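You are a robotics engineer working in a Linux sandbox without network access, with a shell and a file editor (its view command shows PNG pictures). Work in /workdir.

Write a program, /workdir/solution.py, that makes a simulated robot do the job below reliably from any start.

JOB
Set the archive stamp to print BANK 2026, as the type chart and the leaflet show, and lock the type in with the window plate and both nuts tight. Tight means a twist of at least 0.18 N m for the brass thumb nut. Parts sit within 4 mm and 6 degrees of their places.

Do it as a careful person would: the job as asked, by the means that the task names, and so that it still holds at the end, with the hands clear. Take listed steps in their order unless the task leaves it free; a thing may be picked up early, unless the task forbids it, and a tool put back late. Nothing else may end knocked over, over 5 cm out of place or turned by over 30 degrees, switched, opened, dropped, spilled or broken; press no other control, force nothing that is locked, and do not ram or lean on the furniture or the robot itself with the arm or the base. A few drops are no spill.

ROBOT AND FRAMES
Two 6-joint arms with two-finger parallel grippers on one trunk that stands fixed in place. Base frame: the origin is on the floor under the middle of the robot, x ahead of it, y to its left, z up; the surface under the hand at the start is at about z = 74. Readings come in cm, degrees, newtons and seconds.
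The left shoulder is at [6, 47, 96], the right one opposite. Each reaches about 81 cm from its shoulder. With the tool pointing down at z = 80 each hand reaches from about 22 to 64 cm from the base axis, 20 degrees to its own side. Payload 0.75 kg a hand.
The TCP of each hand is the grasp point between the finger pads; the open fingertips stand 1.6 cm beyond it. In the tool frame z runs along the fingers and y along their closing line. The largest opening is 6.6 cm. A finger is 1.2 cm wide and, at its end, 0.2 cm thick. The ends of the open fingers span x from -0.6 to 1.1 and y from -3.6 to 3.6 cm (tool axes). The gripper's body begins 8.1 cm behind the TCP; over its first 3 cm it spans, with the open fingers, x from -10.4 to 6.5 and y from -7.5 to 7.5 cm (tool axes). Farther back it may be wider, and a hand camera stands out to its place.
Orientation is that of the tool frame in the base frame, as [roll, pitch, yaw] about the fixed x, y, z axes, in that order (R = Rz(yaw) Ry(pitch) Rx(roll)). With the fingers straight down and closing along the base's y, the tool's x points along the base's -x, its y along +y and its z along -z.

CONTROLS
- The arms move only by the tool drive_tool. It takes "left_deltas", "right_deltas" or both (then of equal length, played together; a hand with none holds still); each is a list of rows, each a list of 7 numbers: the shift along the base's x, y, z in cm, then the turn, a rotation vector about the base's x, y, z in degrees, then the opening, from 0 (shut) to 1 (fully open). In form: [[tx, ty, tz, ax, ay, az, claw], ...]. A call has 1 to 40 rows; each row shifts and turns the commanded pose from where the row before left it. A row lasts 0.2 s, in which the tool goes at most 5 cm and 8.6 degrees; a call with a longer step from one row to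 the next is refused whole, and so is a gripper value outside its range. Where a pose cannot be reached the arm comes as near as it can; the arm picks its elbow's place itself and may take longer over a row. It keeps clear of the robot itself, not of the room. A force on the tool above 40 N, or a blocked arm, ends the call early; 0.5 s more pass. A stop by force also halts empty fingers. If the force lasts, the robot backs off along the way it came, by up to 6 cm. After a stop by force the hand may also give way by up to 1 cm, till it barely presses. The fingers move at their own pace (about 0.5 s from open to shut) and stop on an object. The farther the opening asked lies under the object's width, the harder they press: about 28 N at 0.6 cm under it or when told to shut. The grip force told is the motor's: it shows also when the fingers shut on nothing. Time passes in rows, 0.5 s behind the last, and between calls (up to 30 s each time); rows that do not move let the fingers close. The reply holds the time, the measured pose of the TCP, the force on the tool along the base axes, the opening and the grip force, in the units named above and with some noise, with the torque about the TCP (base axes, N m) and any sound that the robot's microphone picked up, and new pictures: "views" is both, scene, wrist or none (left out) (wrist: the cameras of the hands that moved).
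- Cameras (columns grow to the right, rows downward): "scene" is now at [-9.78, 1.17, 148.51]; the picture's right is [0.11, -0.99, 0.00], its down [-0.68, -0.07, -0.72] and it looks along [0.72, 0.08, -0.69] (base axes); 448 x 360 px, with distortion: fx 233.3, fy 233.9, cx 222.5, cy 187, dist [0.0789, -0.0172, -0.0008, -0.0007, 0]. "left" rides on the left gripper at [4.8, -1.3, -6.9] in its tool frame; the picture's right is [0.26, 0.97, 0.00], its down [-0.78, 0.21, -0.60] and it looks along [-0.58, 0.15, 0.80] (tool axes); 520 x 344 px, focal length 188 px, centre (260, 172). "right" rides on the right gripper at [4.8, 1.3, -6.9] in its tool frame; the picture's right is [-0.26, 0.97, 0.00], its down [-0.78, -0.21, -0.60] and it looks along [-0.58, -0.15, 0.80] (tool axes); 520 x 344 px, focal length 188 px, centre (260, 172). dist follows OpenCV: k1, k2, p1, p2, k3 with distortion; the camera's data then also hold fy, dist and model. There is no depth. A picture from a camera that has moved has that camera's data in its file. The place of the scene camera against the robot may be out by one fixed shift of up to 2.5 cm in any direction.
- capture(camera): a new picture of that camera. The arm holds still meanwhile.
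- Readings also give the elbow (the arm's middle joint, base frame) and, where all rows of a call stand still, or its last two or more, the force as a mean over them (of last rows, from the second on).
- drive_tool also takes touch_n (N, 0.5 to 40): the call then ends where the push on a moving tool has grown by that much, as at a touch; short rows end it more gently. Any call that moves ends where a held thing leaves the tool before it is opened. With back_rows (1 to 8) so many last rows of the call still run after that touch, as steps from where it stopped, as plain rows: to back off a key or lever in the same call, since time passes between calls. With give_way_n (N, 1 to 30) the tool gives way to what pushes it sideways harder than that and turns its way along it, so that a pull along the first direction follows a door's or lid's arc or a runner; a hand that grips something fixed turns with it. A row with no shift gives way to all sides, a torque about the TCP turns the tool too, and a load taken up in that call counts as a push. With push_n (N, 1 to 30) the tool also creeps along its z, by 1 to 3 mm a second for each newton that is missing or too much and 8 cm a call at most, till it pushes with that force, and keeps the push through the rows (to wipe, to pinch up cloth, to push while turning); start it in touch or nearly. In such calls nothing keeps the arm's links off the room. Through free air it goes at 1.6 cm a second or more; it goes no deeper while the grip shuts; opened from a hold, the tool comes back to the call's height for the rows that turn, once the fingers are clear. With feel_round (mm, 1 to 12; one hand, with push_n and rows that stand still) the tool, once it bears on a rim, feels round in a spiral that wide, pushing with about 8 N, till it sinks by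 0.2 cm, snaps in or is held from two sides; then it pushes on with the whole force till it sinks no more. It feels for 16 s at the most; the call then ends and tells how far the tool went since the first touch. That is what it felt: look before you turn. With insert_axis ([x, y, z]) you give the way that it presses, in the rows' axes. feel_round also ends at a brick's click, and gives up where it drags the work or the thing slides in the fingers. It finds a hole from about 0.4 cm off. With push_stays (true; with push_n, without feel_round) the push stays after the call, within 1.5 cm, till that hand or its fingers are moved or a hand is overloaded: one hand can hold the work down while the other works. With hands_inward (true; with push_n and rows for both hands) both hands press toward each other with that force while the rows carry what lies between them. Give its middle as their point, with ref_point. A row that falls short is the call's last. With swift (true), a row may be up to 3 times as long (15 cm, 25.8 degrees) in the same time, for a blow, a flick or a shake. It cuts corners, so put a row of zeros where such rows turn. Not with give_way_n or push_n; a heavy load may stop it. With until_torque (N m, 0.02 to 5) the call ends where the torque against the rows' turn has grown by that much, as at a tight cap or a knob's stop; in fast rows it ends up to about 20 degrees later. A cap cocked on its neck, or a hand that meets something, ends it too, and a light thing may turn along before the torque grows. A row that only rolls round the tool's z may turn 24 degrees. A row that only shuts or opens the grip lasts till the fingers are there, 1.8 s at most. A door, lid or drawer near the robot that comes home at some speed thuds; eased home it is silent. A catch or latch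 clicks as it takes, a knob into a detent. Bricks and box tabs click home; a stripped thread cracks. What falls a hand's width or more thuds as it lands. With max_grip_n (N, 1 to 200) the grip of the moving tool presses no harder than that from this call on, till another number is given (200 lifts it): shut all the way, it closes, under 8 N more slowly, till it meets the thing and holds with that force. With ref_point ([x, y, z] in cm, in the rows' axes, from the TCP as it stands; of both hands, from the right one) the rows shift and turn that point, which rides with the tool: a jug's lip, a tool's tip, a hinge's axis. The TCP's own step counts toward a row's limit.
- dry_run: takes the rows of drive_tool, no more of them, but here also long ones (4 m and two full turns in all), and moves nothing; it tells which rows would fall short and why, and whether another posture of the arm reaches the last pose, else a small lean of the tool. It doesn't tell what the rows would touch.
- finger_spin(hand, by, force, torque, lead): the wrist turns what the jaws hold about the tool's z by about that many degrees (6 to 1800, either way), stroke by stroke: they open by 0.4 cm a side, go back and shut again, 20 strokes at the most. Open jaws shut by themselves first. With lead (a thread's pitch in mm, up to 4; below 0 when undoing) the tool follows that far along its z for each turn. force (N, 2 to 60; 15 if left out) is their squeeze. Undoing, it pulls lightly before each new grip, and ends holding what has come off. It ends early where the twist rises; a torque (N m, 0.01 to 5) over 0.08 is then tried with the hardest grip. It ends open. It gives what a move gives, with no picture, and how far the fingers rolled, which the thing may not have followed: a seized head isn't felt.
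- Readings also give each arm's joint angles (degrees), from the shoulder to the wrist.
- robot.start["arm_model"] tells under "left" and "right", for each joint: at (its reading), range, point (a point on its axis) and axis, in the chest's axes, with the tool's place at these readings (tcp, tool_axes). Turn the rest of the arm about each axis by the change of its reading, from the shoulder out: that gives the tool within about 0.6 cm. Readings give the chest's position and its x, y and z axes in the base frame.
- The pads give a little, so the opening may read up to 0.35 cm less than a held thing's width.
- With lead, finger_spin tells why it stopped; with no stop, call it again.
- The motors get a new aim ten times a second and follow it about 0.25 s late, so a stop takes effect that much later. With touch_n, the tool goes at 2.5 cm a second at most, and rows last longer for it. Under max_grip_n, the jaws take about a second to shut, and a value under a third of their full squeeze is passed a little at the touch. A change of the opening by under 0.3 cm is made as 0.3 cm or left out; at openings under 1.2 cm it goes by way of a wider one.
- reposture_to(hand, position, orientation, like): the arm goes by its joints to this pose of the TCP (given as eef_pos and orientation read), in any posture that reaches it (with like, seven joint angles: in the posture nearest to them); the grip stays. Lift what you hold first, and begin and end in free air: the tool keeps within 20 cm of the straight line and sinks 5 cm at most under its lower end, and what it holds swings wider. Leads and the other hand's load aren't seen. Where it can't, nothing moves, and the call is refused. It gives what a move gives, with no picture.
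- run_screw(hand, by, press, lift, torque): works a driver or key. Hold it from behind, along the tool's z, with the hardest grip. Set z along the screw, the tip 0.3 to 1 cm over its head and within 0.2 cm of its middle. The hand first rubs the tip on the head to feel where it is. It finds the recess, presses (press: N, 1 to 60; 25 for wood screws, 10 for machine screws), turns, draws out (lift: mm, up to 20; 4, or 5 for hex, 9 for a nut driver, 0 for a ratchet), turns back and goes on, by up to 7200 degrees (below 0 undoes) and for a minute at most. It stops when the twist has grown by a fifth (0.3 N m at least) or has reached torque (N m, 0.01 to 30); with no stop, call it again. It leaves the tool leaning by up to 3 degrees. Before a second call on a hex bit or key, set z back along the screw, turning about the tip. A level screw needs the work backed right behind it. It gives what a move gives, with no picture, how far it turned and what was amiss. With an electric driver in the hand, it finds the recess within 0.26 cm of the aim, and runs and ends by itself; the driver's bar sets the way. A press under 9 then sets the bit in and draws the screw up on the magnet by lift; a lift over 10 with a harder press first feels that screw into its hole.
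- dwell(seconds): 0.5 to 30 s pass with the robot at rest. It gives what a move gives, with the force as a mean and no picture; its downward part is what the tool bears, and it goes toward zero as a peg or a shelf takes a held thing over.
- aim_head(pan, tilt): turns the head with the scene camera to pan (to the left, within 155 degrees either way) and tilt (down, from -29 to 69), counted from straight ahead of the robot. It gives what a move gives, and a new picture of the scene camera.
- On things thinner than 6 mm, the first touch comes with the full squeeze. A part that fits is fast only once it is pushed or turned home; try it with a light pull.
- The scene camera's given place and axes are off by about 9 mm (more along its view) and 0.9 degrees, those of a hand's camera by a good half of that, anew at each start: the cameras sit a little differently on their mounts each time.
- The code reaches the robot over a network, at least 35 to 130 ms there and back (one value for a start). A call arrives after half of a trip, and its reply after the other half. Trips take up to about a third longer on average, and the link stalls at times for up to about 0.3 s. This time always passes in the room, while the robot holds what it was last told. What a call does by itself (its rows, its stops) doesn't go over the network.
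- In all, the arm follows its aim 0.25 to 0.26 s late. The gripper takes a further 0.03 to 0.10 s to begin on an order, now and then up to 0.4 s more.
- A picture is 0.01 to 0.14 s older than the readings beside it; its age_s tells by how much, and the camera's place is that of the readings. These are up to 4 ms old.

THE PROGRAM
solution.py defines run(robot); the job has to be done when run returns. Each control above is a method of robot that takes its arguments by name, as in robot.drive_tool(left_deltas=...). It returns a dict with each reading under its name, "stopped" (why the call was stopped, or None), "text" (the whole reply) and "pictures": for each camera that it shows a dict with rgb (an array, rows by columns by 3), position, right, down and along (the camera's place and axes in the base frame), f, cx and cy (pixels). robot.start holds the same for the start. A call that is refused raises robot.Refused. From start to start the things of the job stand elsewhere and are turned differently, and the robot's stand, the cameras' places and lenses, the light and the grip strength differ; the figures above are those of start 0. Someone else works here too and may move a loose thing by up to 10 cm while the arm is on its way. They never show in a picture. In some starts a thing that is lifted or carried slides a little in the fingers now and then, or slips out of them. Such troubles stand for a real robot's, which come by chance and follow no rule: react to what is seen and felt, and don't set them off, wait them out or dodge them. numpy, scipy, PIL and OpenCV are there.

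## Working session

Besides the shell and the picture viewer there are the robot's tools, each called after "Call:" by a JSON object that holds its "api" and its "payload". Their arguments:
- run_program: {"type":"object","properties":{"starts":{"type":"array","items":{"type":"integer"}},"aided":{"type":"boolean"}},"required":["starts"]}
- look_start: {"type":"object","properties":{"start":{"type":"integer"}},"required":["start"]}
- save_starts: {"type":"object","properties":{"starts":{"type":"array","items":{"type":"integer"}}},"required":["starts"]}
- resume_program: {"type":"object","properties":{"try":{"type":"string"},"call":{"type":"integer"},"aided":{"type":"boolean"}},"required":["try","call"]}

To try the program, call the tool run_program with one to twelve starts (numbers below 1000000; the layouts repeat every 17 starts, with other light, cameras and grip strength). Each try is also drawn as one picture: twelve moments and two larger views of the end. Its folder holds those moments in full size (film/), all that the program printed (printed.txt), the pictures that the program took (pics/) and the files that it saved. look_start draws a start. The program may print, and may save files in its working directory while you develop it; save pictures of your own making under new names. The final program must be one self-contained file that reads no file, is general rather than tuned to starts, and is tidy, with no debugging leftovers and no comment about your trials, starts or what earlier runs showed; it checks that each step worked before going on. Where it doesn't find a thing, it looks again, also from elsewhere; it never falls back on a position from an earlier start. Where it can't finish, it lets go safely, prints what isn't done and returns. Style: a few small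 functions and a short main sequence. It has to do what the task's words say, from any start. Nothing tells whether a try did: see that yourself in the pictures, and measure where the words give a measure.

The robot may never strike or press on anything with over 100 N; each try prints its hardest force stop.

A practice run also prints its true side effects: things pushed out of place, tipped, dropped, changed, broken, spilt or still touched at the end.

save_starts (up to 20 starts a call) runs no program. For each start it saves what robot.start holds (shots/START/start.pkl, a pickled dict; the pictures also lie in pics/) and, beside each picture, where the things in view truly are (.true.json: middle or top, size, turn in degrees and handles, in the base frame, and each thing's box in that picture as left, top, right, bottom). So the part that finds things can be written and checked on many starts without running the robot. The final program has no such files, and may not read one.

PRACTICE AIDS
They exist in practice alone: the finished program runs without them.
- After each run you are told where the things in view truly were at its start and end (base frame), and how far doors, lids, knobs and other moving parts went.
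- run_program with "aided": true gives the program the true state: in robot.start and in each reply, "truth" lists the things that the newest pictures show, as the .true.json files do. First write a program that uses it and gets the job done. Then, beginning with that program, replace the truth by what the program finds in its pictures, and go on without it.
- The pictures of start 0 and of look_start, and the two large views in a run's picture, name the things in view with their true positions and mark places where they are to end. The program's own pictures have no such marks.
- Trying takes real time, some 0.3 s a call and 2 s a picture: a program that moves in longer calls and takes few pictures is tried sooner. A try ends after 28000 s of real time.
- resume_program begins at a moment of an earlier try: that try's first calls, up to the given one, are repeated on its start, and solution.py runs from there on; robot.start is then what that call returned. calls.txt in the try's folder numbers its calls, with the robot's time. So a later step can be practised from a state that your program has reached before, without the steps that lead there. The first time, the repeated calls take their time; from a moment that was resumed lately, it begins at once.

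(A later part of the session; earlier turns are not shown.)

Call:
{"api": "run_program", "payload": {"starts": [7,12,14,15,16,20,21,22,23,24], "aided": true}}

```text
start 7: the program ran to its end; ended at 267 s after 123 calls; force stops 0; side effects: none; picture: runs/042_start7/film.png
truly, at the start (base frame, cm): letter b type middle [39.1, 40.7, 75.3], turned -72.0 degrees; letter a type middle [42.2, -10.6, 75.3], turned -83.0 degrees; letter n type middle [32.8, 29.9, 75.3], turned -63.0 degrees; letter k type middle [49.2, -26.7, 75.3], turned -117.0 degrees; type spacer middle [38.5, 30.4, 75.0], turned -59.0 degrees; figure two type middle [34.1, -16.9, 75.3], turned -113.0 degrees; figure nought type middle [53.3, 23.2, 75.3], turned -76.0 degrees; figure two type middle [52.2, 34.4, 75.3], turned -66.0 degrees; figure six type middle [50.0, -10.0, 75.3], turned -100.0 degrees; window plate middle [60.7, 27.0, 75.5], turned -96.0 degrees; brass thumb nut middle [57.6, -1.7, 74.5], turned 114.0 degrees; brass thumb nut middle [56.7, -23.9, 74.5], turned 71.0 degrees; figure five type middle [43.0, 36.5, 75.3], turned -86.0 degrees; stamp block middle [45.0, 10.0, 76.6], turned -90.0 degrees; letter x type middle [49.0, -16.5, 75.3], turned -97.0 degrees; plate rest middle [60.7, 27.0, 74.6], turned -96.0 degrees
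truly, at the end (base frame, cm): letter b type middle [39.1, 40.7, 75.3], turned -73.0 degrees; letter a type middle [42.2, -10.6, 75.3], turned -83.0 degrees; letter n type middle [34.4, 38.0, 75.3], turned -52.0 degrees; letter k type middle [49.2, -26.7, 75.3], turned -117.0 degrees; type spacer middle [38.5, 30.4, 75.0], turned -59.0 degrees; figure two type middle [34.1, -16.9, 75.3], turned -113.0 degrees; figure nought type middle [53.1, 23.3, 75.3], turned -77.0 degrees; figure two type middle [52.0, 34.5, 75.3], turned -67.0 degrees; figure six type middle [50.0, -10.0, 75.3], turned -100.0 degrees; window plate middle [60.7, 27.0, 75.5], turned -96.0 degrees; brass thumb nut middle [57.6, -1.7, 74.5], turned 114.0 degrees; brass thumb nut middle [56.7, -23.9, 74.5], turned 71.0 degrees; figure five type middle [43.0, 36.6, 75.3], turned -86.0 degrees; plate rest middle [60.7, 27.0, 74.6], turned -96.0 degrees; leaflet middle [78.9, 39.7, 87.3], turned -82.0 degrees; stamp block middle [45.0, 10.0, 76.6], turned -90.0 degrees
0.1/0 DROP(N 31s [32.78 29.93 80.37] N is no longer where it was) [('letter n type', [34.4, 38.0, 75.3], 0)] 0.2/1 0.2/1 0.3/3 0.1/0 0.2/1 0.6/4

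start 12: the program ran to its end; ended at 296 s after 132 calls; force stops 0; side effects: none; picture: runs/042_start12/film.png
truly, at the start (base frame, cm): letter b type middle [38.1, 27.5, 75.3], turned -95.0 degrees; letter a type middle [38.6, -10.0, 75.3], turned -121.0 degrees; letter n type middle [46.3, 47.0, 75.3], turned -112.0 degrees; letter k type middle [60.0, -18.2, 75.3], turned -68.0 degrees; type spacer middle [33.1, 31.7, 75.0], turned -107.0 degrees; figure two type middle [43.7, -19.8, 75.3], turned -88.0 degrees; figure nought type middle [51.0, 32.8, 75.3], turned -77.0 degrees; figure two type middle [36.4, 45.8, 75.3], turned -70.0 degrees; figure six type middle [55.7, -10.0, 75.3], turned -101.0 degrees; window plate middle [61.0, 25.3, 75.5], turned -73.0 degrees; brass thumb nut middle [61.7, -6.1, 74.5], turned 118.0 degrees; brass thumb nut middle [54.2, -18.8, 74.5], turned 69.0 degrees; figure five type middle [43.0, 36.5, 75.3], turned -86.0 degrees; plate rest middle [61.0, 25.3, 74.6], turned -73.0 degrees; stamp block middle [45.0, 10.0, 76.6], turned -90.0 degrees; letter x type middle [49.0, -16.5, 75.3], turned -97.0 degrees
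truly, at the end (base frame, cm): letter b type middle [38.1, 27.7, 75.3], turned -95.0 degrees; letter a type middle [38.6, -10.0, 75.3], turned -121.0 degrees; letter n type middle [46.0, 47.3, 75.3], turned -111.0 degrees; letter k type middle [60.0, -18.2, 75.3], turned -68.0 degrees; type spacer middle [33.1, 31.7, 75.0], turned -107.0 degrees; figure two type middle [43.7, -19.8, 75.3], turned -88.0 degrees; figure nought type middle [50.8, 32.9, 75.3], turned -77.0 degrees; figure two type middle [36.4, 45.9, 75.3], turned -70.0 degrees; figure six type middle [55.7, -10.0, 75.3], turned -101.0 degrees; window plate middle [61.0, 25.3, 75.5], turned -73.0 degrees; brass thumb nut middle [61.7, -6.1, 74.5], turned 118.0 degrees; brass thumb nut middle [54.2, -18.8, 74.5], turned 69.0 degrees; figure five type middle [43.0, 36.6, 75.3], turned -86.0 degrees; plate rest middle [61.0, 25.3, 74.6], turned -73.0 degrees; stamp block middle [45.0, 10.0, 76.6], turned -90.0 degrees; leaflet middle [79.2, 36.6, 87.3], turned -90.0 degrees
0.4/3 0.2/0 0.4/3 0.2/1 0.2/0 0.2/0 0.5/4 0.3/2

start 14: the program ran to its end; ended at 276 s after 129 calls; force stops 0; side effects: none; picture: runs/042_start14/film.png
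truly, at the start (base frame, cm): letter b type middle [50.6, 36.4, 75.3], turned -99.0 degrees; letter a type middle [36.5, -4.0, 75.3], turned -97.0 degrees; letter n type middle [35.4, 45.1, 75.3], turned -115.0 degrees; letter k type middle [58.5, -13.8, 75.3], turned -89.0 degrees; type spacer middle [46.2, 30.7, 75.0], turned -59.0 degrees; figure two type middle [43.6, -20.7, 75.3], turned -134.0 degrees; figure nought type middle [37.2, 21.6, 75.3], turned -110.0 degrees; figure two type middle [48.5, 40.9, 75.3], turned -76.0 degrees; figure six type middle [53.4, -10.7, 75.3], turned -112.0 degrees; window plate middle [59.4, 35.7, 75.5], turned -97.0 degrees; brass thumb nut middle [58.1, -4.7, 74.5], turned 58.0 degrees; brass thumb nut middle [58.8, -18.5, 74.5], turned 67.0 degrees; figure five type middle [43.0, 36.5, 75.3], turned -86.0 degrees; plate rest middle [59.4, 35.7, 74.6], turned -97.0 degrees; stamp block middle [45.0, 10.0, 76.6], turned -90.0 degrees; letter x type middle [49.0, -16.5, 75.3], turned -97.0 degrees
truly, at the end (base frame, cm): letter b type middle [50.6, 29.5, 75.3], turned -108.0 degrees; letter a type middle [36.9, -4.9, 75.3], turned -98.0 degrees; letter k type middle [58.5, -13.8, 75.3], turned -89.0 degrees; figure two type middle [43.6, -20.7, 75.3], turned -134.0 degrees; figure nought type middle [37.1, 21.6, 75.3], turned -109.0 degrees; figure six type middle [53.4, -10.7, 75.3], turned -112.0 degrees; window plate middle [59.4, 35.7, 75.5], turned -97.0 degrees; brass thumb nut middle [58.8, -18.5, 74.5], turned 67.0 degrees; letter x type middle [49.0, -16.5, 75.3], turned -97.0 degrees; stamp block middle [45.0, 10.0, 76.6], turned -90.0 degrees; type chart middle [74.1, -6.0, 83.5], turned -96.0 degrees
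0.2/0 0.0/0 0.3/1 0.4/1 0.3/0 0.2/0 DROP(B 30s [51.16 35.38 80.13] B is no longer where it was) [('letter b type', [50.6, 29.5, 75.3], 0)] 0.2/0

start 15: the program ran to its end; ended at 267 s after 123 calls; force stops 0; side effects: none; picture: runs/042_start15/film.png
truly, at the start (base frame, cm): letter b type middle [52.8, 36.7, 75.3], turned -98.0 degrees; letter a type middle [41.4, -9.6, 75.3], turned -89.0 degrees; letter n type middle [36.5, 31.2, 75.3], turned -120.0 degrees; letter k type middle [44.2, -26.0, 75.3], turned -61.0 degrees; type spacer middle [35.9, 26.6, 75.0], turned -103.0 degrees; figure two type middle [50.0, -19.9, 75.3], turned -89.0 degrees; figure nought type middle [52.4, 28.5, 75.3], turned -65.0 degrees; figure two type middle [42.9, 40.6, 75.3], turned -91.0 degrees; figure six type middle [53.6, -4.8, 75.3], turned -61.0 degrees; window plate middle [61.8, 27.8, 75.5], turned -100.0 degrees; brass thumb nut middle [53.5, 0.4, 74.5], turned 121.0 degrees; brass thumb nut middle [57.9, -18.8, 74.5], turned 84.0 degrees; letter x type middle [49.0, -16.5, 75.3], turned -97.0 degrees; stamp block middle [45.0, 10.0, 76.6], turned -90.0 degrees; figure five type middle [43.0, 36.5, 75.3], turned -86.0 degrees; plate rest middle [61.8, 27.8, 74.6], turned -100.0 degrees
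truly, at the end (base frame, cm): letter b type middle [57.1, 42.5, 75.3], turned -100.0 degrees; letter a type middle [41.4, -9.6, 75.3], turned -89.0 degrees; letter n type middle [36.6, 31.3, 75.3], turned -118.0 degrees; letter k type middle [44.2, -26.0, 75.3], turned -61.0 degrees; type spacer middle [35.9, 26.6, 75.0], turned -103.0 degrees; figure two type middle [50.0, -19.9, 75.3], turned -89.0 degrees; figure nought type middle [52.3, 28.6, 75.3], turned -65.0 degrees; figure two type middle [42.9, 40.6, 75.3], turned -91.0 degrees; figure six type middle [53.6, -4.8, 75.3], turned -61.0 degrees; window plate middle [61.8, 27.8, 75.5], turned -100.0 degrees; brass thumb nut middle [53.5, 0.4, 74.5], turned 121.0 degrees; brass thumb nut middle [57.9, -18.8, 74.5], turned 84.0 degrees; plate rest middle [61.8, 27.8, 74.6], turned -100.0 degrees; figure five type middle [43.1, 36.5, 75.3], turned -86.0 degrees; stamp block middle [45.0, 10.0, 76.6], turned -90.0 degrees; leaflet middle [80.8, 36.9, 87.3], turned -89.0 degrees
0.2/0 0.2/0 0.2/1 0.2/0 0.2/0 DROP(B 30s [52.47 37.05 80.41] B is no longer where it was) [('letter b type', [57.1, 42.5, 75.3], 0)] 0.2/0 0.2/1

start 16: the program ran to its end; ended at 309 s after 137 calls; force stops 0; side effects: none; picture: runs/042_start16/film.png
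truly, at the start (base frame, cm): letter b type middle [44.1, 41.6, 75.3], turned -95.0 degrees; letter a type middle [37.5, -2.5, 75.3], turned -85.0 degrees; letter n type middle [33.3, 42.7, 75.3], turned -121.0 degrees; letter k type middle [49.9, -21.8, 75.3], turned -102.0 degrees; type spacer middle [38.1, 31.8, 75.0], turned -86.0 degrees; figure two type middle [34.0, -10.3, 75.3], turned -114.0 degrees; figure nought type middle [49.3, 33.7, 75.3], turned -61.0 degrees; figure two type middle [48.6, 45.1, 75.3], turned -83.0 degrees; figure six type middle [43.8, -14.3, 75.3], turned -120.0 degrees; window plate middle [57.7, 32.9, 75.5], turned -85.0 degrees; brass thumb nut middle [60.2, -9.2, 74.5], turned 65.0 degrees; brass thumb nut middle [60.9, -16.5, 74.5], turned 113.0 degrees; stamp block middle [45.0, 10.0, 76.6], turned -90.0 degrees; letter x type middle [49.0, -16.5, 75.3], turned -97.0 degrees; figure five type middle [43.0, 36.5, 75.3], turned -86.0 degrees; plate rest middle [57.7, 32.9, 74.6], turned -85.0 degrees
truly, at the end (base frame, cm): letter a type middle [37.5, -2.8, 75.3], turned -86.0 degrees; letter n type middle [33.2, 42.7, 75.3], turned -121.0 degrees; letter k type middle [49.9, -21.8, 75.3], turned -102.0 degrees; figure two type middle [34.0, -10.3, 75.3], turned -114.0 degrees; figure six type middle [43.8, -14.3, 75.3], turned -120.0 degrees; window plate middle [57.7, 32.9, 75.5], turned -85.0 degrees; brass thumb nut middle [60.2, -9.2, 74.5], turned 65.0 degrees; brass thumb nut middle [60.9, -16.5, 74.5], turned 113.0 degrees; stamp block middle [45.0, 10.0, 76.6], turned -90.0 degrees; letter x type middle [49.0, -16.5, 75.3], turned -97.0 degrees; plate rest middle [57.7, 32.9, 74.6], turned -85.0 degrees
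0.1/0 0.2/1 0.2/0 0.1/0 0.2/0 0.2/0 0.1/0 0.2/0

start 20: the program ran to its end; ended at 307 s after 134 calls; force stops 0; side effects: none; picture: runs/042_start20/film.png
truly, at the start (base frame, cm): letter b type middle [48.1, 34.7, 75.3], turned -90.0 degrees; letter a type middle [31.5, -10.4, 75.3], turned -131.0 degrees; letter n type middle [38.9, 45.2, 75.3], turned -106.0 degrees; letter k type middle [61.0, -9.7, 75.3], turned -129.0 degrees; type spacer middle [52.4, 25.4, 75.0], turned -114.0 degrees; figure two type middle [42.2, -19.3, 75.3], turned -93.0 degrees; figure nought type middle [36.5, 26.4, 75.3], turned -108.0 degrees; figure two type middle [45.7, 41.0, 75.3], turned -108.0 degrees; figure six type middle [35.9, -0.7, 75.3], turned -98.0 degrees; window plate middle [60.0, 25.0, 75.5], turned -84.0 degrees; brass thumb nut middle [55.6, -4.7, 74.5], turned 80.0 degrees; brass thumb nut middle [62.4, -22.4, 74.5], turned 55.0 degrees; stamp block middle [45.0, 10.0, 76.6], turned -90.0 degrees; figure five type middle [43.0, 36.5, 75.3], turned -86.0 degrees; letter x type middle [49.0, -16.5, 75.3], turned -97.0 degrees; plate rest middle [60.0, 25.0, 74.6], turned -84.0 degrees
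truly, at the end (base frame, cm): letter b type middle [48.4, 34.6, 75.3], turned -89.0 degrees; letter a type middle [31.5, -10.4, 75.3], turned -131.0 degrees; letter n type middle [39.3, 45.0, 75.3], turned -104.0 degrees; letter k type middle [61.0, -9.7, 75.3], turned -129.0 degrees; type spacer middle [52.4, 25.4, 75.0], turned -114.0 degrees; figure two type middle [42.2, -19.3, 75.3], turned -93.0 degrees; figure nought type middle [36.5, 26.6, 75.3], turned -107.0 degrees; figure two type middle [45.9, 40.9, 75.3], turned -107.0 degrees; figure six type middle [36.0, -0.8, 75.3], turned -97.0 degrees; window plate middle [60.0, 25.0, 75.5], turned -84.0 degrees; brass thumb nut middle [55.6, -4.7, 74.5], turned 80.0 degrees; figure five type middle [43.2, 36.4, 75.3], turned -86.0 degrees; plate rest middle [60.0, 25.0, 74.6], turned -84.0 degrees; stamp block middle [45.0, 10.0, 76.6], turned -90.0 degrees; letter x type middle [49.0, -16.5, 75.3], turned -97.0 degrees; leaflet middle [79.6, 33.3, 87.3], turned -93.0 degrees
0.1/0 0.0/1 0.1/0 0.1/1 0.1/0 0.3/1 0.1/0 0.7/4

start 21: the program ran to its end; ended at 295 s after 136 calls; force stops 0; side effects: none; picture: runs/042_start21/film.png
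truly, at the start (base frame, cm): letter b type middle [37.3, 27.4, 75.3], turned -61.0 degrees; letter a type middle [35.0, -12.7, 75.3], turned -122.0 degrees; letter n type middle [30.8, 43.6, 75.3], turned -87.0 degrees; letter k type middle [40.1, -12.0, 75.3], turned -94.0 degrees; type spacer middle [30.4, 20.7, 75.0], turned -122.0 degrees; figure two type middle [56.4, -4.0, 75.3], turned -111.0 degrees; figure nought type middle [53.3, 21.3, 75.3], turned -91.0 degrees; figure two type middle [51.6, 36.3, 75.3], turned -60.0 degrees; figure six type middle [54.1, -10.1, 75.3], turned -101.0 degrees; window plate middle [60.1, 33.9, 75.5], turned -91.0 degrees; brass thumb nut middle [61.6, -5.4, 74.5], turned 65.0 degrees; brass thumb nut middle [58.3, -17.9, 74.5], turned 117.0 degrees; stamp block middle [45.0, 10.0, 76.6], turned -90.0 degrees; letter x type middle [49.0, -16.5, 75.3], turned -97.0 degrees; figure five type middle [43.0, 36.5, 75.3], turned -86.0 degrees; plate rest middle [60.1, 33.9, 74.6], turned -91.0 degrees
truly, at the end (base frame, cm): letter b type middle [37.6, 27.4, 75.3], turned -62.0 degrees; letter a type middle [35.0, -12.7, 75.3], turned -122.0 degrees; letter n type middle [30.9, 43.4, 75.3], turned -88.0 degrees; letter k type middle [40.1, -12.0, 75.3], turned -94.0 degrees; type spacer middle [30.4, 20.7, 75.0], turned -122.0 degrees; figure two type middle [56.4, -4.0, 75.3], turned -111.0 degrees; figure nought type middle [53.6, 21.2, 75.3], turned -91.0 degrees; figure two type middle [51.6, 36.2, 75.3], turned -60.0 degrees; figure six type middle [54.1, -10.1, 75.3], turned -101.0 degrees; window plate middle [60.1, 33.9, 75.5], turned -91.0 degrees; brass thumb nut middle [61.6, -5.4, 74.5], turned 65.0 degrees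; brass thumb nut middle [58.3, -17.9, 74.5], turned 117.0 degrees; stamp block middle [45.0, 10.0, 76.6], turned -90.0 degrees; plate rest middle [60.1, 33.9, 74.6], turned -91.0 degrees; figure five type middle [43.2, 36.5, 75.3], turned -86.0 degrees; leaflet middle [78.8, 32.7, 87.3], turned -87.0 degrees
0.1/1 0.3/1 0.1/1 0.2/1 0.2/1 0.1/1 0.3/1 0.2/1

start 22: the program ran to its end; ended at 274 s after 123 calls; force stops 0; side effects: none; picture: runs/042_start22/film.png
truly, at the start (base frame, cm): letter b type middle [48.4, 34.9, 75.3], turned -80.0 degrees; letter a type middle [54.5, -11.6, 75.3], turned -106.0 degrees; letter n type middle [32.9, 35.6, 75.3], turned -52.0 degrees; letter k type middle [38.1, -23.1, 75.3], turned -65.0 degrees; type spacer middle [32.1, 20.4, 75.0], turned -67.0 degrees; figure two type middle [36.1, -4.5, 75.3], turned -131.0 degrees; figure nought type middle [53.1, 33.5, 75.3], turned -96.0 degrees; figure two type middle [46.8, 40.3, 75.3], turned -92.0 degrees; figure six type middle [52.0, -1.9, 75.3], turned -93.0 degrees; window plate middle [60.3, 38.4, 75.5], turned -90.0 degrees; brass thumb nut middle [60.1, -12.5, 74.5], turned 68.0 degrees; brass thumb nut middle [66.2, -18.6, 74.5], turned 91.0 degrees; stamp block middle [45.0, 10.0, 76.6], turned -90.0 degrees; figure five type middle [43.0, 36.5, 75.3], turned -86.0 degrees; letter x type middle [49.0, -16.5, 75.3], turned -97.0 degrees; plate rest middle [60.3, 38.4, 74.6], turned -90.0 degrees
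truly, at the end (base frame, cm): letter b type middle [48.5, 34.5, 75.3], turned -81.0 degrees; letter a type middle [54.5, -11.6, 75.3], turned -106.0 degrees; letter n type middle [33.2, 35.5, 75.3], turned -53.0 degrees; letter k type middle [38.1, -23.1, 75.3], turned -65.0 degrees; type spacer middle [32.1, 20.4, 75.0], turned -67.0 degrees; figure two type middle [36.1, -4.5, 75.3], turned -131.0 degrees; figure nought type middle [52.7, 41.4, 75.3], turned -109.0 degrees; figure two type middle [47.3, 40.2, 75.3], turned -92.0 degrees; figure six type middle [52.0, -1.9, 75.3], turned -93.0 degrees; window plate middle [60.3, 38.4, 75.5], turned -90.0 degrees; brass thumb nut middle [60.1, -12.5, 74.5], turned 68.0 degrees; brass thumb nut middle [66.2, -18.6, 74.5], turned 91.0 degrees; figure five type middle [43.1, 36.6, 75.3], turned -86.0 degrees; plate rest middle [60.3, 38.4, 74.6], turned -90.0 degrees; stamp block middle [45.0, 10.0, 76.6], turned -90.0 degrees; leaflet middle [83.3, 34.2, 87.3], turned -85.0 degrees
0.3/1 0.4/1 DROP(0 32s [53.13 33.47 80.31] 0 is no longer where it was) [('figure nought type', [52.7, 41.4, 75.3], 0)] 0.2/0 0.2/0 0.3/1 0.2/0 0.2/0

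start 23: the program ran to its end; ended at 289 s after 132 calls; force stops 0; side effects: none; picture: runs/042_start23/film.png
truly, at the start (base frame, cm): letter b type middle [51.1, 26.6, 75.3], turned -66.0 degrees; letter a type middle [56.3, 0.6, 75.3], turned -92.0 degrees; letter n type middle [35.1, 36.4, 75.3], turned -78.0 degrees; letter k type middle [49.5, -21.6, 75.3], turned -88.0 degrees; type spacer middle [36.3, 25.7, 75.0], turned -113.0 degrees; figure two type middle [41.2, -11.5, 75.3], turned -97.0 degrees; figure nought type middle [36.6, 31.8, 75.3], turned -115.0 degrees; figure two type middle [38.2, 45.7, 75.3], turned -73.0 degrees; figure six type middle [49.8, -12.0, 75.3], turned -108.0 degrees; window plate middle [58.9, 36.3, 75.5], turned -85.0 degrees; brass thumb nut middle [62.5, -4.0, 74.5], turned 71.0 degrees; brass thumb nut middle [56.0, -13.9, 74.5], turned 67.0 degrees; stamp block middle [45.0, 10.0, 76.6], turned -90.0 degrees; figure five type middle [43.0, 36.5, 75.3], turned -86.0 degrees; letter x type middle [49.0, -16.5, 75.3], turned -97.0 degrees; plate rest middle [58.9, 36.3, 74.6], turned -85.0 degrees
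truly, at the end (base frame, cm): letter b type middle [50.9, 26.5, 75.3], turned -66.0 degrees; letter a type middle [56.3, 0.6, 75.3], turned -92.0 degrees; letter n type middle [34.9, 36.2, 75.3], turned -78.0 degrees; letter k type middle [49.5, -21.6, 75.3], turned -88.0 degrees; type spacer middle [36.3, 25.7, 75.0], turned -113.0 degrees; figure two type middle [41.2, -11.5, 75.3], turned -97.0 degrees; figure nought type middle [36.2, 31.9, 75.3], turned -114.0 degrees; figure two type middle [38.0, 45.7, 75.3], turned -73.0 degrees; figure six type middle [49.8, -12.0, 75.3], turned -108.0 degrees; window plate middle [58.9, 36.3, 75.5], turned -85.0 degrees; brass thumb nut middle [62.5, -4.0, 74.5], turned 71.0 degrees; brass thumb nut middle [56.0, -13.9, 74.5], turned 67.0 degrees; figure five type middle [42.9, 36.6, 75.3], turned -86.0 degrees; stamp block middle [45.0, 10.0, 76.6], turned -90.0 degrees; plate rest middle [58.9, 36.3, 74.6], turned -85.0 degrees; letter x type middle [49.0, -16.5, 75.3], turned -97.0 degrees
0.2/0 0.1/0 0.3/1 0.3/1 0.3/1 0.4/2 0.2/1 0.4/1

start 24: the program ran to its end; ended at 290 s after 131 calls; force stops 0; side effects: none; picture: runs/042_start24/film.png
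truly, at the start (base frame, cm): letter b type middle [39.1, 40.7, 75.3], turned -72.0 degrees; letter a type middle [42.2, -10.6, 75.3], turned -83.0 degrees; letter n type middle [32.8, 29.9, 75.3], turned -63.0 degrees; letter k type middle [49.2, -26.7, 75.3], turned -117.0 degrees; type spacer middle [38.5, 30.4, 75.0], turned -59.0 degrees; figure two type middle [34.1, -16.9, 75.3], turned -113.0 degrees; figure nought type middle [53.3, 23.2, 75.3], turned -76.0 degrees; figure two type middle [52.2, 34.4, 75.3], turned -66.0 degrees; figure six type middle [50.0, -10.0, 75.3], turned -100.0 degrees; window plate middle [60.7, 27.0, 75.5], turned -96.0 degrees; brass thumb nut middle [57.6, -1.7, 74.5], turned 114.0 degrees; brass thumb nut middle [56.7, -23.9, 74.5], turned 71.0 degrees; stamp block middle [45.0, 10.0, 76.6], turned -90.0 degrees; letter x type middle [49.0, -16.5, 75.3], turned -97.0 degrees; figure five type middle [43.0, 36.5, 75.3], turned -86.0 degrees; plate rest middle [60.7, 27.0, 74.6], turned -96.0 degrees
truly, at the end (base frame, cm): letter b type middle [39.5, 40.7, 75.3], turned -73.0 degrees; letter a type middle [42.2, -10.6, 75.3], turned -83.0 degrees; letter n type middle [33.0, 29.9, 75.3], turned -62.0 degrees; letter k type middle [49.2, -26.7, 75.3], turned -117.0 degrees; figure two type middle [34.1, -16.9, 75.3], turned -113.0 degrees; figure nought type middle [53.6, 23.0, 75.3], turned -77.0 degrees; figure six type middle [50.0, -10.0, 75.3], turned -100.0 degrees; window plate middle [60.7, 27.0, 75.5], turned -96.0 degrees; brass thumb nut middle [57.6, -1.7, 74.5], turned 114.0 degrees; brass thumb nut middle [56.7, -23.9, 74.5], turned 71.0 degrees; plate rest middle [60.7, 27.0, 74.6], turned -96.0 degrees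; stamp block middle [45.0, 10.0, 76.6], turned -90.0 degrees; figure five type middle [43.2, 36.4, 75.3], turned -86.0 degrees; leaflet middle [78.9, 39.7, 87.3], turned -82.0 degrees; type chart middle [71.6, -6.4, 83.5], turned -85.0 degrees; letter x type middle [49.0, -16.5, 75.3], turned -97.0 degrees
0.1/0 0.1/0 0.1/0 0.5/1 0.2/1 0.2/0 0.1/0 0.1/0
```

```bash
cd /workdir && wc -l src/*.py && cat mk.sh res.sh && cat src/a_geo.py src/b_models.py
```

```text
   58 src/a_geo.py
  142 src/b_models.py
  206 src/c_vision.py
   84 src/c_where.py
  198 src/d_arm.py
  103 src/e_bench.py
  145 src/f_handle.py
   90 src/g_job.py
  121 src/h_nut.py
   47 src/i_main.py
 1194 total
#!/bin/bash
# mk.sh [dev main]: build solution.py
cd /workdir
if [ -z "$1" ]; then cat src/*.py > solution.py; else cat src/*.py dev/log.py "$@" > solution.py; fi
python -m py_compile solution.py
#!/bin/bash
# res.sh RUN TAG main.py : build a solution that resumes from a checkpoint
cd /workdir
python - "$1" "$2" <<'PY'
import sys,base64,pickle
b=open(f'runs/{sys.argv[1]}/state_{sys.argv[2]}.pkl','rb').read()
open('dev/blob.py','w').write(f"import base64\nBLOB=base64.b64decode({base64.b64encode(b)!r})\n")
print('resume at call',pickle.loads(b)['calls'])
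PY
./mk.sh dev/blob.py $3
import cv2
import numpy as np
from numpy.linalg import inv, norm
from scipy.spatial.transform import Rotation

TABLE_Z = 74.


class Trouble(Exception):
    """A step did not work out; the message says why."""


# ---------------------------------------------------------------- poses (4 x 4, cm and degrees)

def turn(vector):
    return Rotation.from_rotvec(vector, degrees=True).as_matrix()


def frame(place=(0, 0, 0), axes=np.eye(3)):
    pose = np.eye(4)
    pose[:3, :3], pose[:3, 3] = axes, place
    return pose


def at(x=0., y=0., z=0., yaw=0., pitch=0., roll=0.):
    return frame((x, y, z), turn((0, 0, yaw)) @ turn((0, pitch, 0)) @ turn((roll, 0, 0)))


def apply(pose, points):
    return np.asarray(points) @ pose[:3, :3].T + pose[:3, 3]


def gap(a, b):
    """Shift and turn, along the outer axes, that lead from pose a to pose b."""
    return np.r_[b[:3, 3] - a[:3, 3], Rotation.from_matrix(b[:3, :3] @ a[:3, :3].T).as_rotvec(degrees=True)]


def is_near(a, b, x, y, z, degrees):
    return (abs(gap(a, b)) < (x, y, z, degrees, degrees, degrees)).all()


def moved(pose, step):
    return frame(pose[:3, 3] + step[:3], turn(step[3:]) @ pose[:3, :3])


def raised(pose, height):
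    return at(z=height) @ pose


def heading(pose):
    return np.degrees(np.arctan2(pose[1, 0], pose[0, 0]))


def lean(pose):
    return np.degrees(np.arccos(np.clip(abs(pose[2, 2]), 0, 1)))


DOWN = at(pitch=180)


# ---------------------------------------------------------------- the shapes of the things
# Origins lie in the middle of the underside; x points to the back, y to the left.

TABLE, STEEL, WOOD, GREEN, BLACK = (98, 116, 128), (120, 118, 112), (160, 112, 60), (36, 54, 38), (35, 35, 35)
RED, WHITE, DARK, INK, BRASS = (125, 42, 34), (195, 192, 185), (62, 40, 38), (215, 170, 140), (140, 105, 35)
SHINE = (235, 235, 235)
FLOOR, RIM, HALF_WIDTH, HALF_LENGTH = 3., 3.7, 1.55, 7.5  # the channel in the block
STUD_Y, STUD_TOP, PLATE_SEAT, PLATE_THICKNESS, REST_HEIGHT = 11.3, 5.1, 3.77, .4, 1.3
WIDTH = dict(B=1.8, A=1.9, N=1.9, K=1.8, X=1.9, spacer=1., **dict.fromkeys('0256', 1.6))
STROKES = {  # the mirrored faces of the type, as pairs of y and x in tenths of a millimetre
    'B': [[-45, 4, 16, 4, 37, 23, 38, 48, 14, 59, -47, 59, -47, -54, 16, -54, 41, -47, 48, -22, 35, -3, 11, 5]],
    'A': [[53, -60, 9, 63, -8, 63, -52, -59], [30, -20, -32, -20]],
    'N': [[45, 66, 48, -58, 33, -56, -36, 63, -52, 67, -48, -57]],
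    'K': [[-43, 60, -44, -55], [40, 60, -30, -7], [-3, 6, 45, -56]],
    'X': [[47, 68, -52, -64], [-48, 71, 53, -66]],
    '0': [[-2, 72, 23, 64, 35, 31, 35, -25, 21, -56, -2, -63, -25, -56, -39, -25, -40, 30, -29, 62, -4, 72]],
    '2': [[-38, 44, -28, 61, -1, 68, 28, 61, 37, 38, 24, 10, -37, -47, -45, -63, 43, -61]],
    '5': [[35, 66, -35, 66, -39, 2, 4, 16, 32, 8, 42, -27, 32, -55, -7, -65, -43, -44]],
    '6': [[36, 53, 4, 71, -26, 57, -40, 18, -39, -29, -23, -56, 2, -64, 30, -56, 41, -25, 30, 7, 3, 14, -29, -2]]}


class Model:
    """Flat faces, each given as its corners and its colour."""

    def __init__(self, faces):
        self.faces, self.points = faces, np.concatenate([corners for corners, _ in faces])
        self.starts = np.cumsum([0] + [len(corners) for corners, _ in faces])
        self.colours = np.float32([colour for _, colour in faces])
        normals = np.array([np.cross(corners, np.roll(corners, -1, 0)).sum(0) for corners, _ in faces])
        self.normals = normals / norm(normals, axis=1, keepdims=True)


def rect(xs, ys, z):
    """xs and ys are pairs of limits, or half sizes."""
    (x0, x1), (y0, y1) = ((-v, v) if np.isscalar(v) else sorted(v) for v in (xs, ys))
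    return np.array([[x0, y0, z], [x1, y0, z], [x1, y1, z], [x0, y1, z]], float)


def ring(radius, z, y=0., corners=12):
    angles = np.arange(corners) * 2 * np.pi / corners
    return np.c_[radius * np.cos(angles), y + radius * np.sin(angles), np.full(corners, z)]


def prism(low, high, colour, shade=.7):
    side = np.multiply(colour, shade)
    walls = [(np.array([low[i - 1], low[i], high[i], high[i - 1]]), side) for i in range(len(low))]
    return [(high, colour), (low[::-1], side)] + walls


def box(xs, ys, z0, z1, colour, shade=.7):
    return prism(rect(xs, ys, z0), rect(xs, ys, z1), colour, shade)


def front(x, y, z0, z1):
    return np.array([[x, y, z0], [x, -y, z0], [x, -y, z1], [x, y, z1]])


def placed(faces, pose):
    return [(apply(pose, corners), colour) for corners, colour in faces]


def window(outer, inner, z0, z1):
    """A steel frame. The bevels that face the front shine."""
    faces = [(rect((x, x + .06), y, z1 + .002), SHINE) for x, y in (inner, (-outer[0], outer[1]))]
    for s in (-1, 1):
        faces += box((s * inner[0], s * outer[0]), inner[1], z0, z1, STEEL)
        faces += box(outer[0], (s * inner[1], s * outer[1]), z0, z1, STEEL)
    return faces


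def block_faces():
    faces = box(2.5, 13.1, 0, FLOOR - .2, WOOD)[2:] + prism(rect(2.5, 13.1, FLOOR - .2), rect(2.3, 12.9, FLOOR), WOOD, 1)
    faces += window((2.15, 12.8), (HALF_WIDTH, HALF_LENGTH), FLOOR, RIM)
    faces += box((-2.51, -2.15), 7.4, FLOOR - .2, FLOOR + .01, (170, 170, 165)) + [(front(-2.51, 3.4, 1, 2.3), STEEL)]
    for s in (-1, 1):
        rings = [ring(r, z, s * STUD_Y, 10) for r, z in ((.3, RIM), (.3, 4.1), (.3, 4.95), (.2, STUD_TOP))]
        for low, high, shade in zip(rings, rings[1:], (.7, 1.2, 1.1)):
            faces += prism(low, high, STEEL, shade)
        faces += box(3.83, (s * 13.15, s * 14.5), 0, 1.14, GREEN) + box(1.25, (s * 14.5, s * 16.66), 0, .2, GREEN)
        faces += [(ring(.5, .52, s * 15.66), STEEL)]
        for xs in ((2.55, 3.83), (-2.55, -3.83)):
            faces += box(xs, (s * 9.98, s * 13.15), 0, 1.14, GREEN)
    return faces


def glyph_picture(name):
    strokes = [np.int32(stroke).reshape(-1, 2) + 100 for stroke in STROKES[name]]
    return cv2.polylines(np.zeros((200, 200), np.uint8), strokes, False, 1, 22)


def glyph(name, z):
    """The outline of a glyph, holes included, as one polygon."""
    loops = [cv2.approxPolyDP(c, 1.5, True)[:, 0] for c in cv2.findContours(glyph_picture(name), cv2.RETR_LIST, 1)[0]]
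    y, x = (np.concatenate([np.r_[loop, loop[:1], loops[0][:1]] for loop in loops]).T - 100) / 100
    return np.c_[x, y, np.full(len(x), z)]


def type_faces(name):
    half = WIDTH.get(name, 1.75) / 2
    if name == 'spacer':
        faces = box(1.5, half, 0, .73, (104, 106, 106), .55) + box(1.1, half, .73, 2, (140, 142, 141), .53)
    else:
        faces = box(1.5, half, 0, .73, RED, .5) + box(1.1, half, .73, 2.6, RED, .62)
        faces += [(rect((-1.49, -1.1), half - .04, .735), WHITE), (front(-1.105, half - .04, 2.05, 2.39), WHITE)]
        faces += [(rect(1.035, half - .065, 2.602), DARK)]
        faces += [(glyph(name, 2.604), INK) if name in STROKES else (rect(.75, half - .35, 2.604), (135, 100, 85))]
    return placed(faces, frame((0, 0, .036), np.eye(3) * .972))  # rounded edges make it look a little smaller


def plate_faces():
    holes = [(ring(.37, PLATE_THICKNESS + .002, y), (50, 55, 60)) for y in (-STUD_Y, STUD_Y)]
    return window((2.3, 12.8), (1.14, 7.54), 0, PLATE_THICKNESS) + holes


def rest_faces():
    return box(3, 11, 0, .3, WOOD) + [face for y in (-9, 9) for face in box(3, (y - .37, y + .37), .3, 1.29, WOOD)]


def nut_faces():
    faces = prism(ring(1.27, .15, 0, 20), ring(1.27, 1.07, 0, 20), BRASS, .6) + prism(ring(.8, 1.07), ring(.77, 1.1), BRASS)
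    return faces + [(ring(.35, 1.102), (35, 30, 15))]


def finger_faces(width):
    """The ends of both fingers, in the tool frame."""
    base = np.array([[-1.16, 0, -3], [2, 0, -3], [1.79, 1.71, -3], [-.95, 1.71, -3]]) + (0, width / 2 + .1, 0)
    tip = np.array([[-.28, 0, 1.6], [.75, 0, 1.6], [.72, .2, 1.6], [-.25, .2, 1.6]]) + (0, width / 2 + .1, 0)
    return prism(base, tip, BLACK, 1) + prism(base[::-1] * (1, -1, 1), tip[::-1] * (1, -1, 1), BLACK, 1)


def finger_hulls(width):
    """Convex sets of points that enclose the whole fingers, in the tool frame."""
    parts = ([(.75, .22, 1.6), (-.28, .22, 1.6), (-2.2, 3.1, -7.5), (2, 1.7, -3), (2, 3.1, -7.5)],
             [(1.7, 1.5, -2.2), (.1, 1.7, -3), (-.9, 3.4, -7.5), (2.6, 3.4, -7.5), (2.6, 2.3, -4.2), (2.35, 1.9, -3.2)])
    return [(np.r_[part, np.multiply(part, (1, 0, 1))] + (0, width / 2 + .09, 0)) * (1, s, 1)
            for part in parts for s in (-1, 1)]


MODELS = {name: Model(type_faces(name)) for name in (*WIDTH, 'type')}
MODELS.update(block=Model(block_faces()), plate=Model(plate_faces()), rest=Model(rest_faces()), nut=Model(nut_faces()))
```

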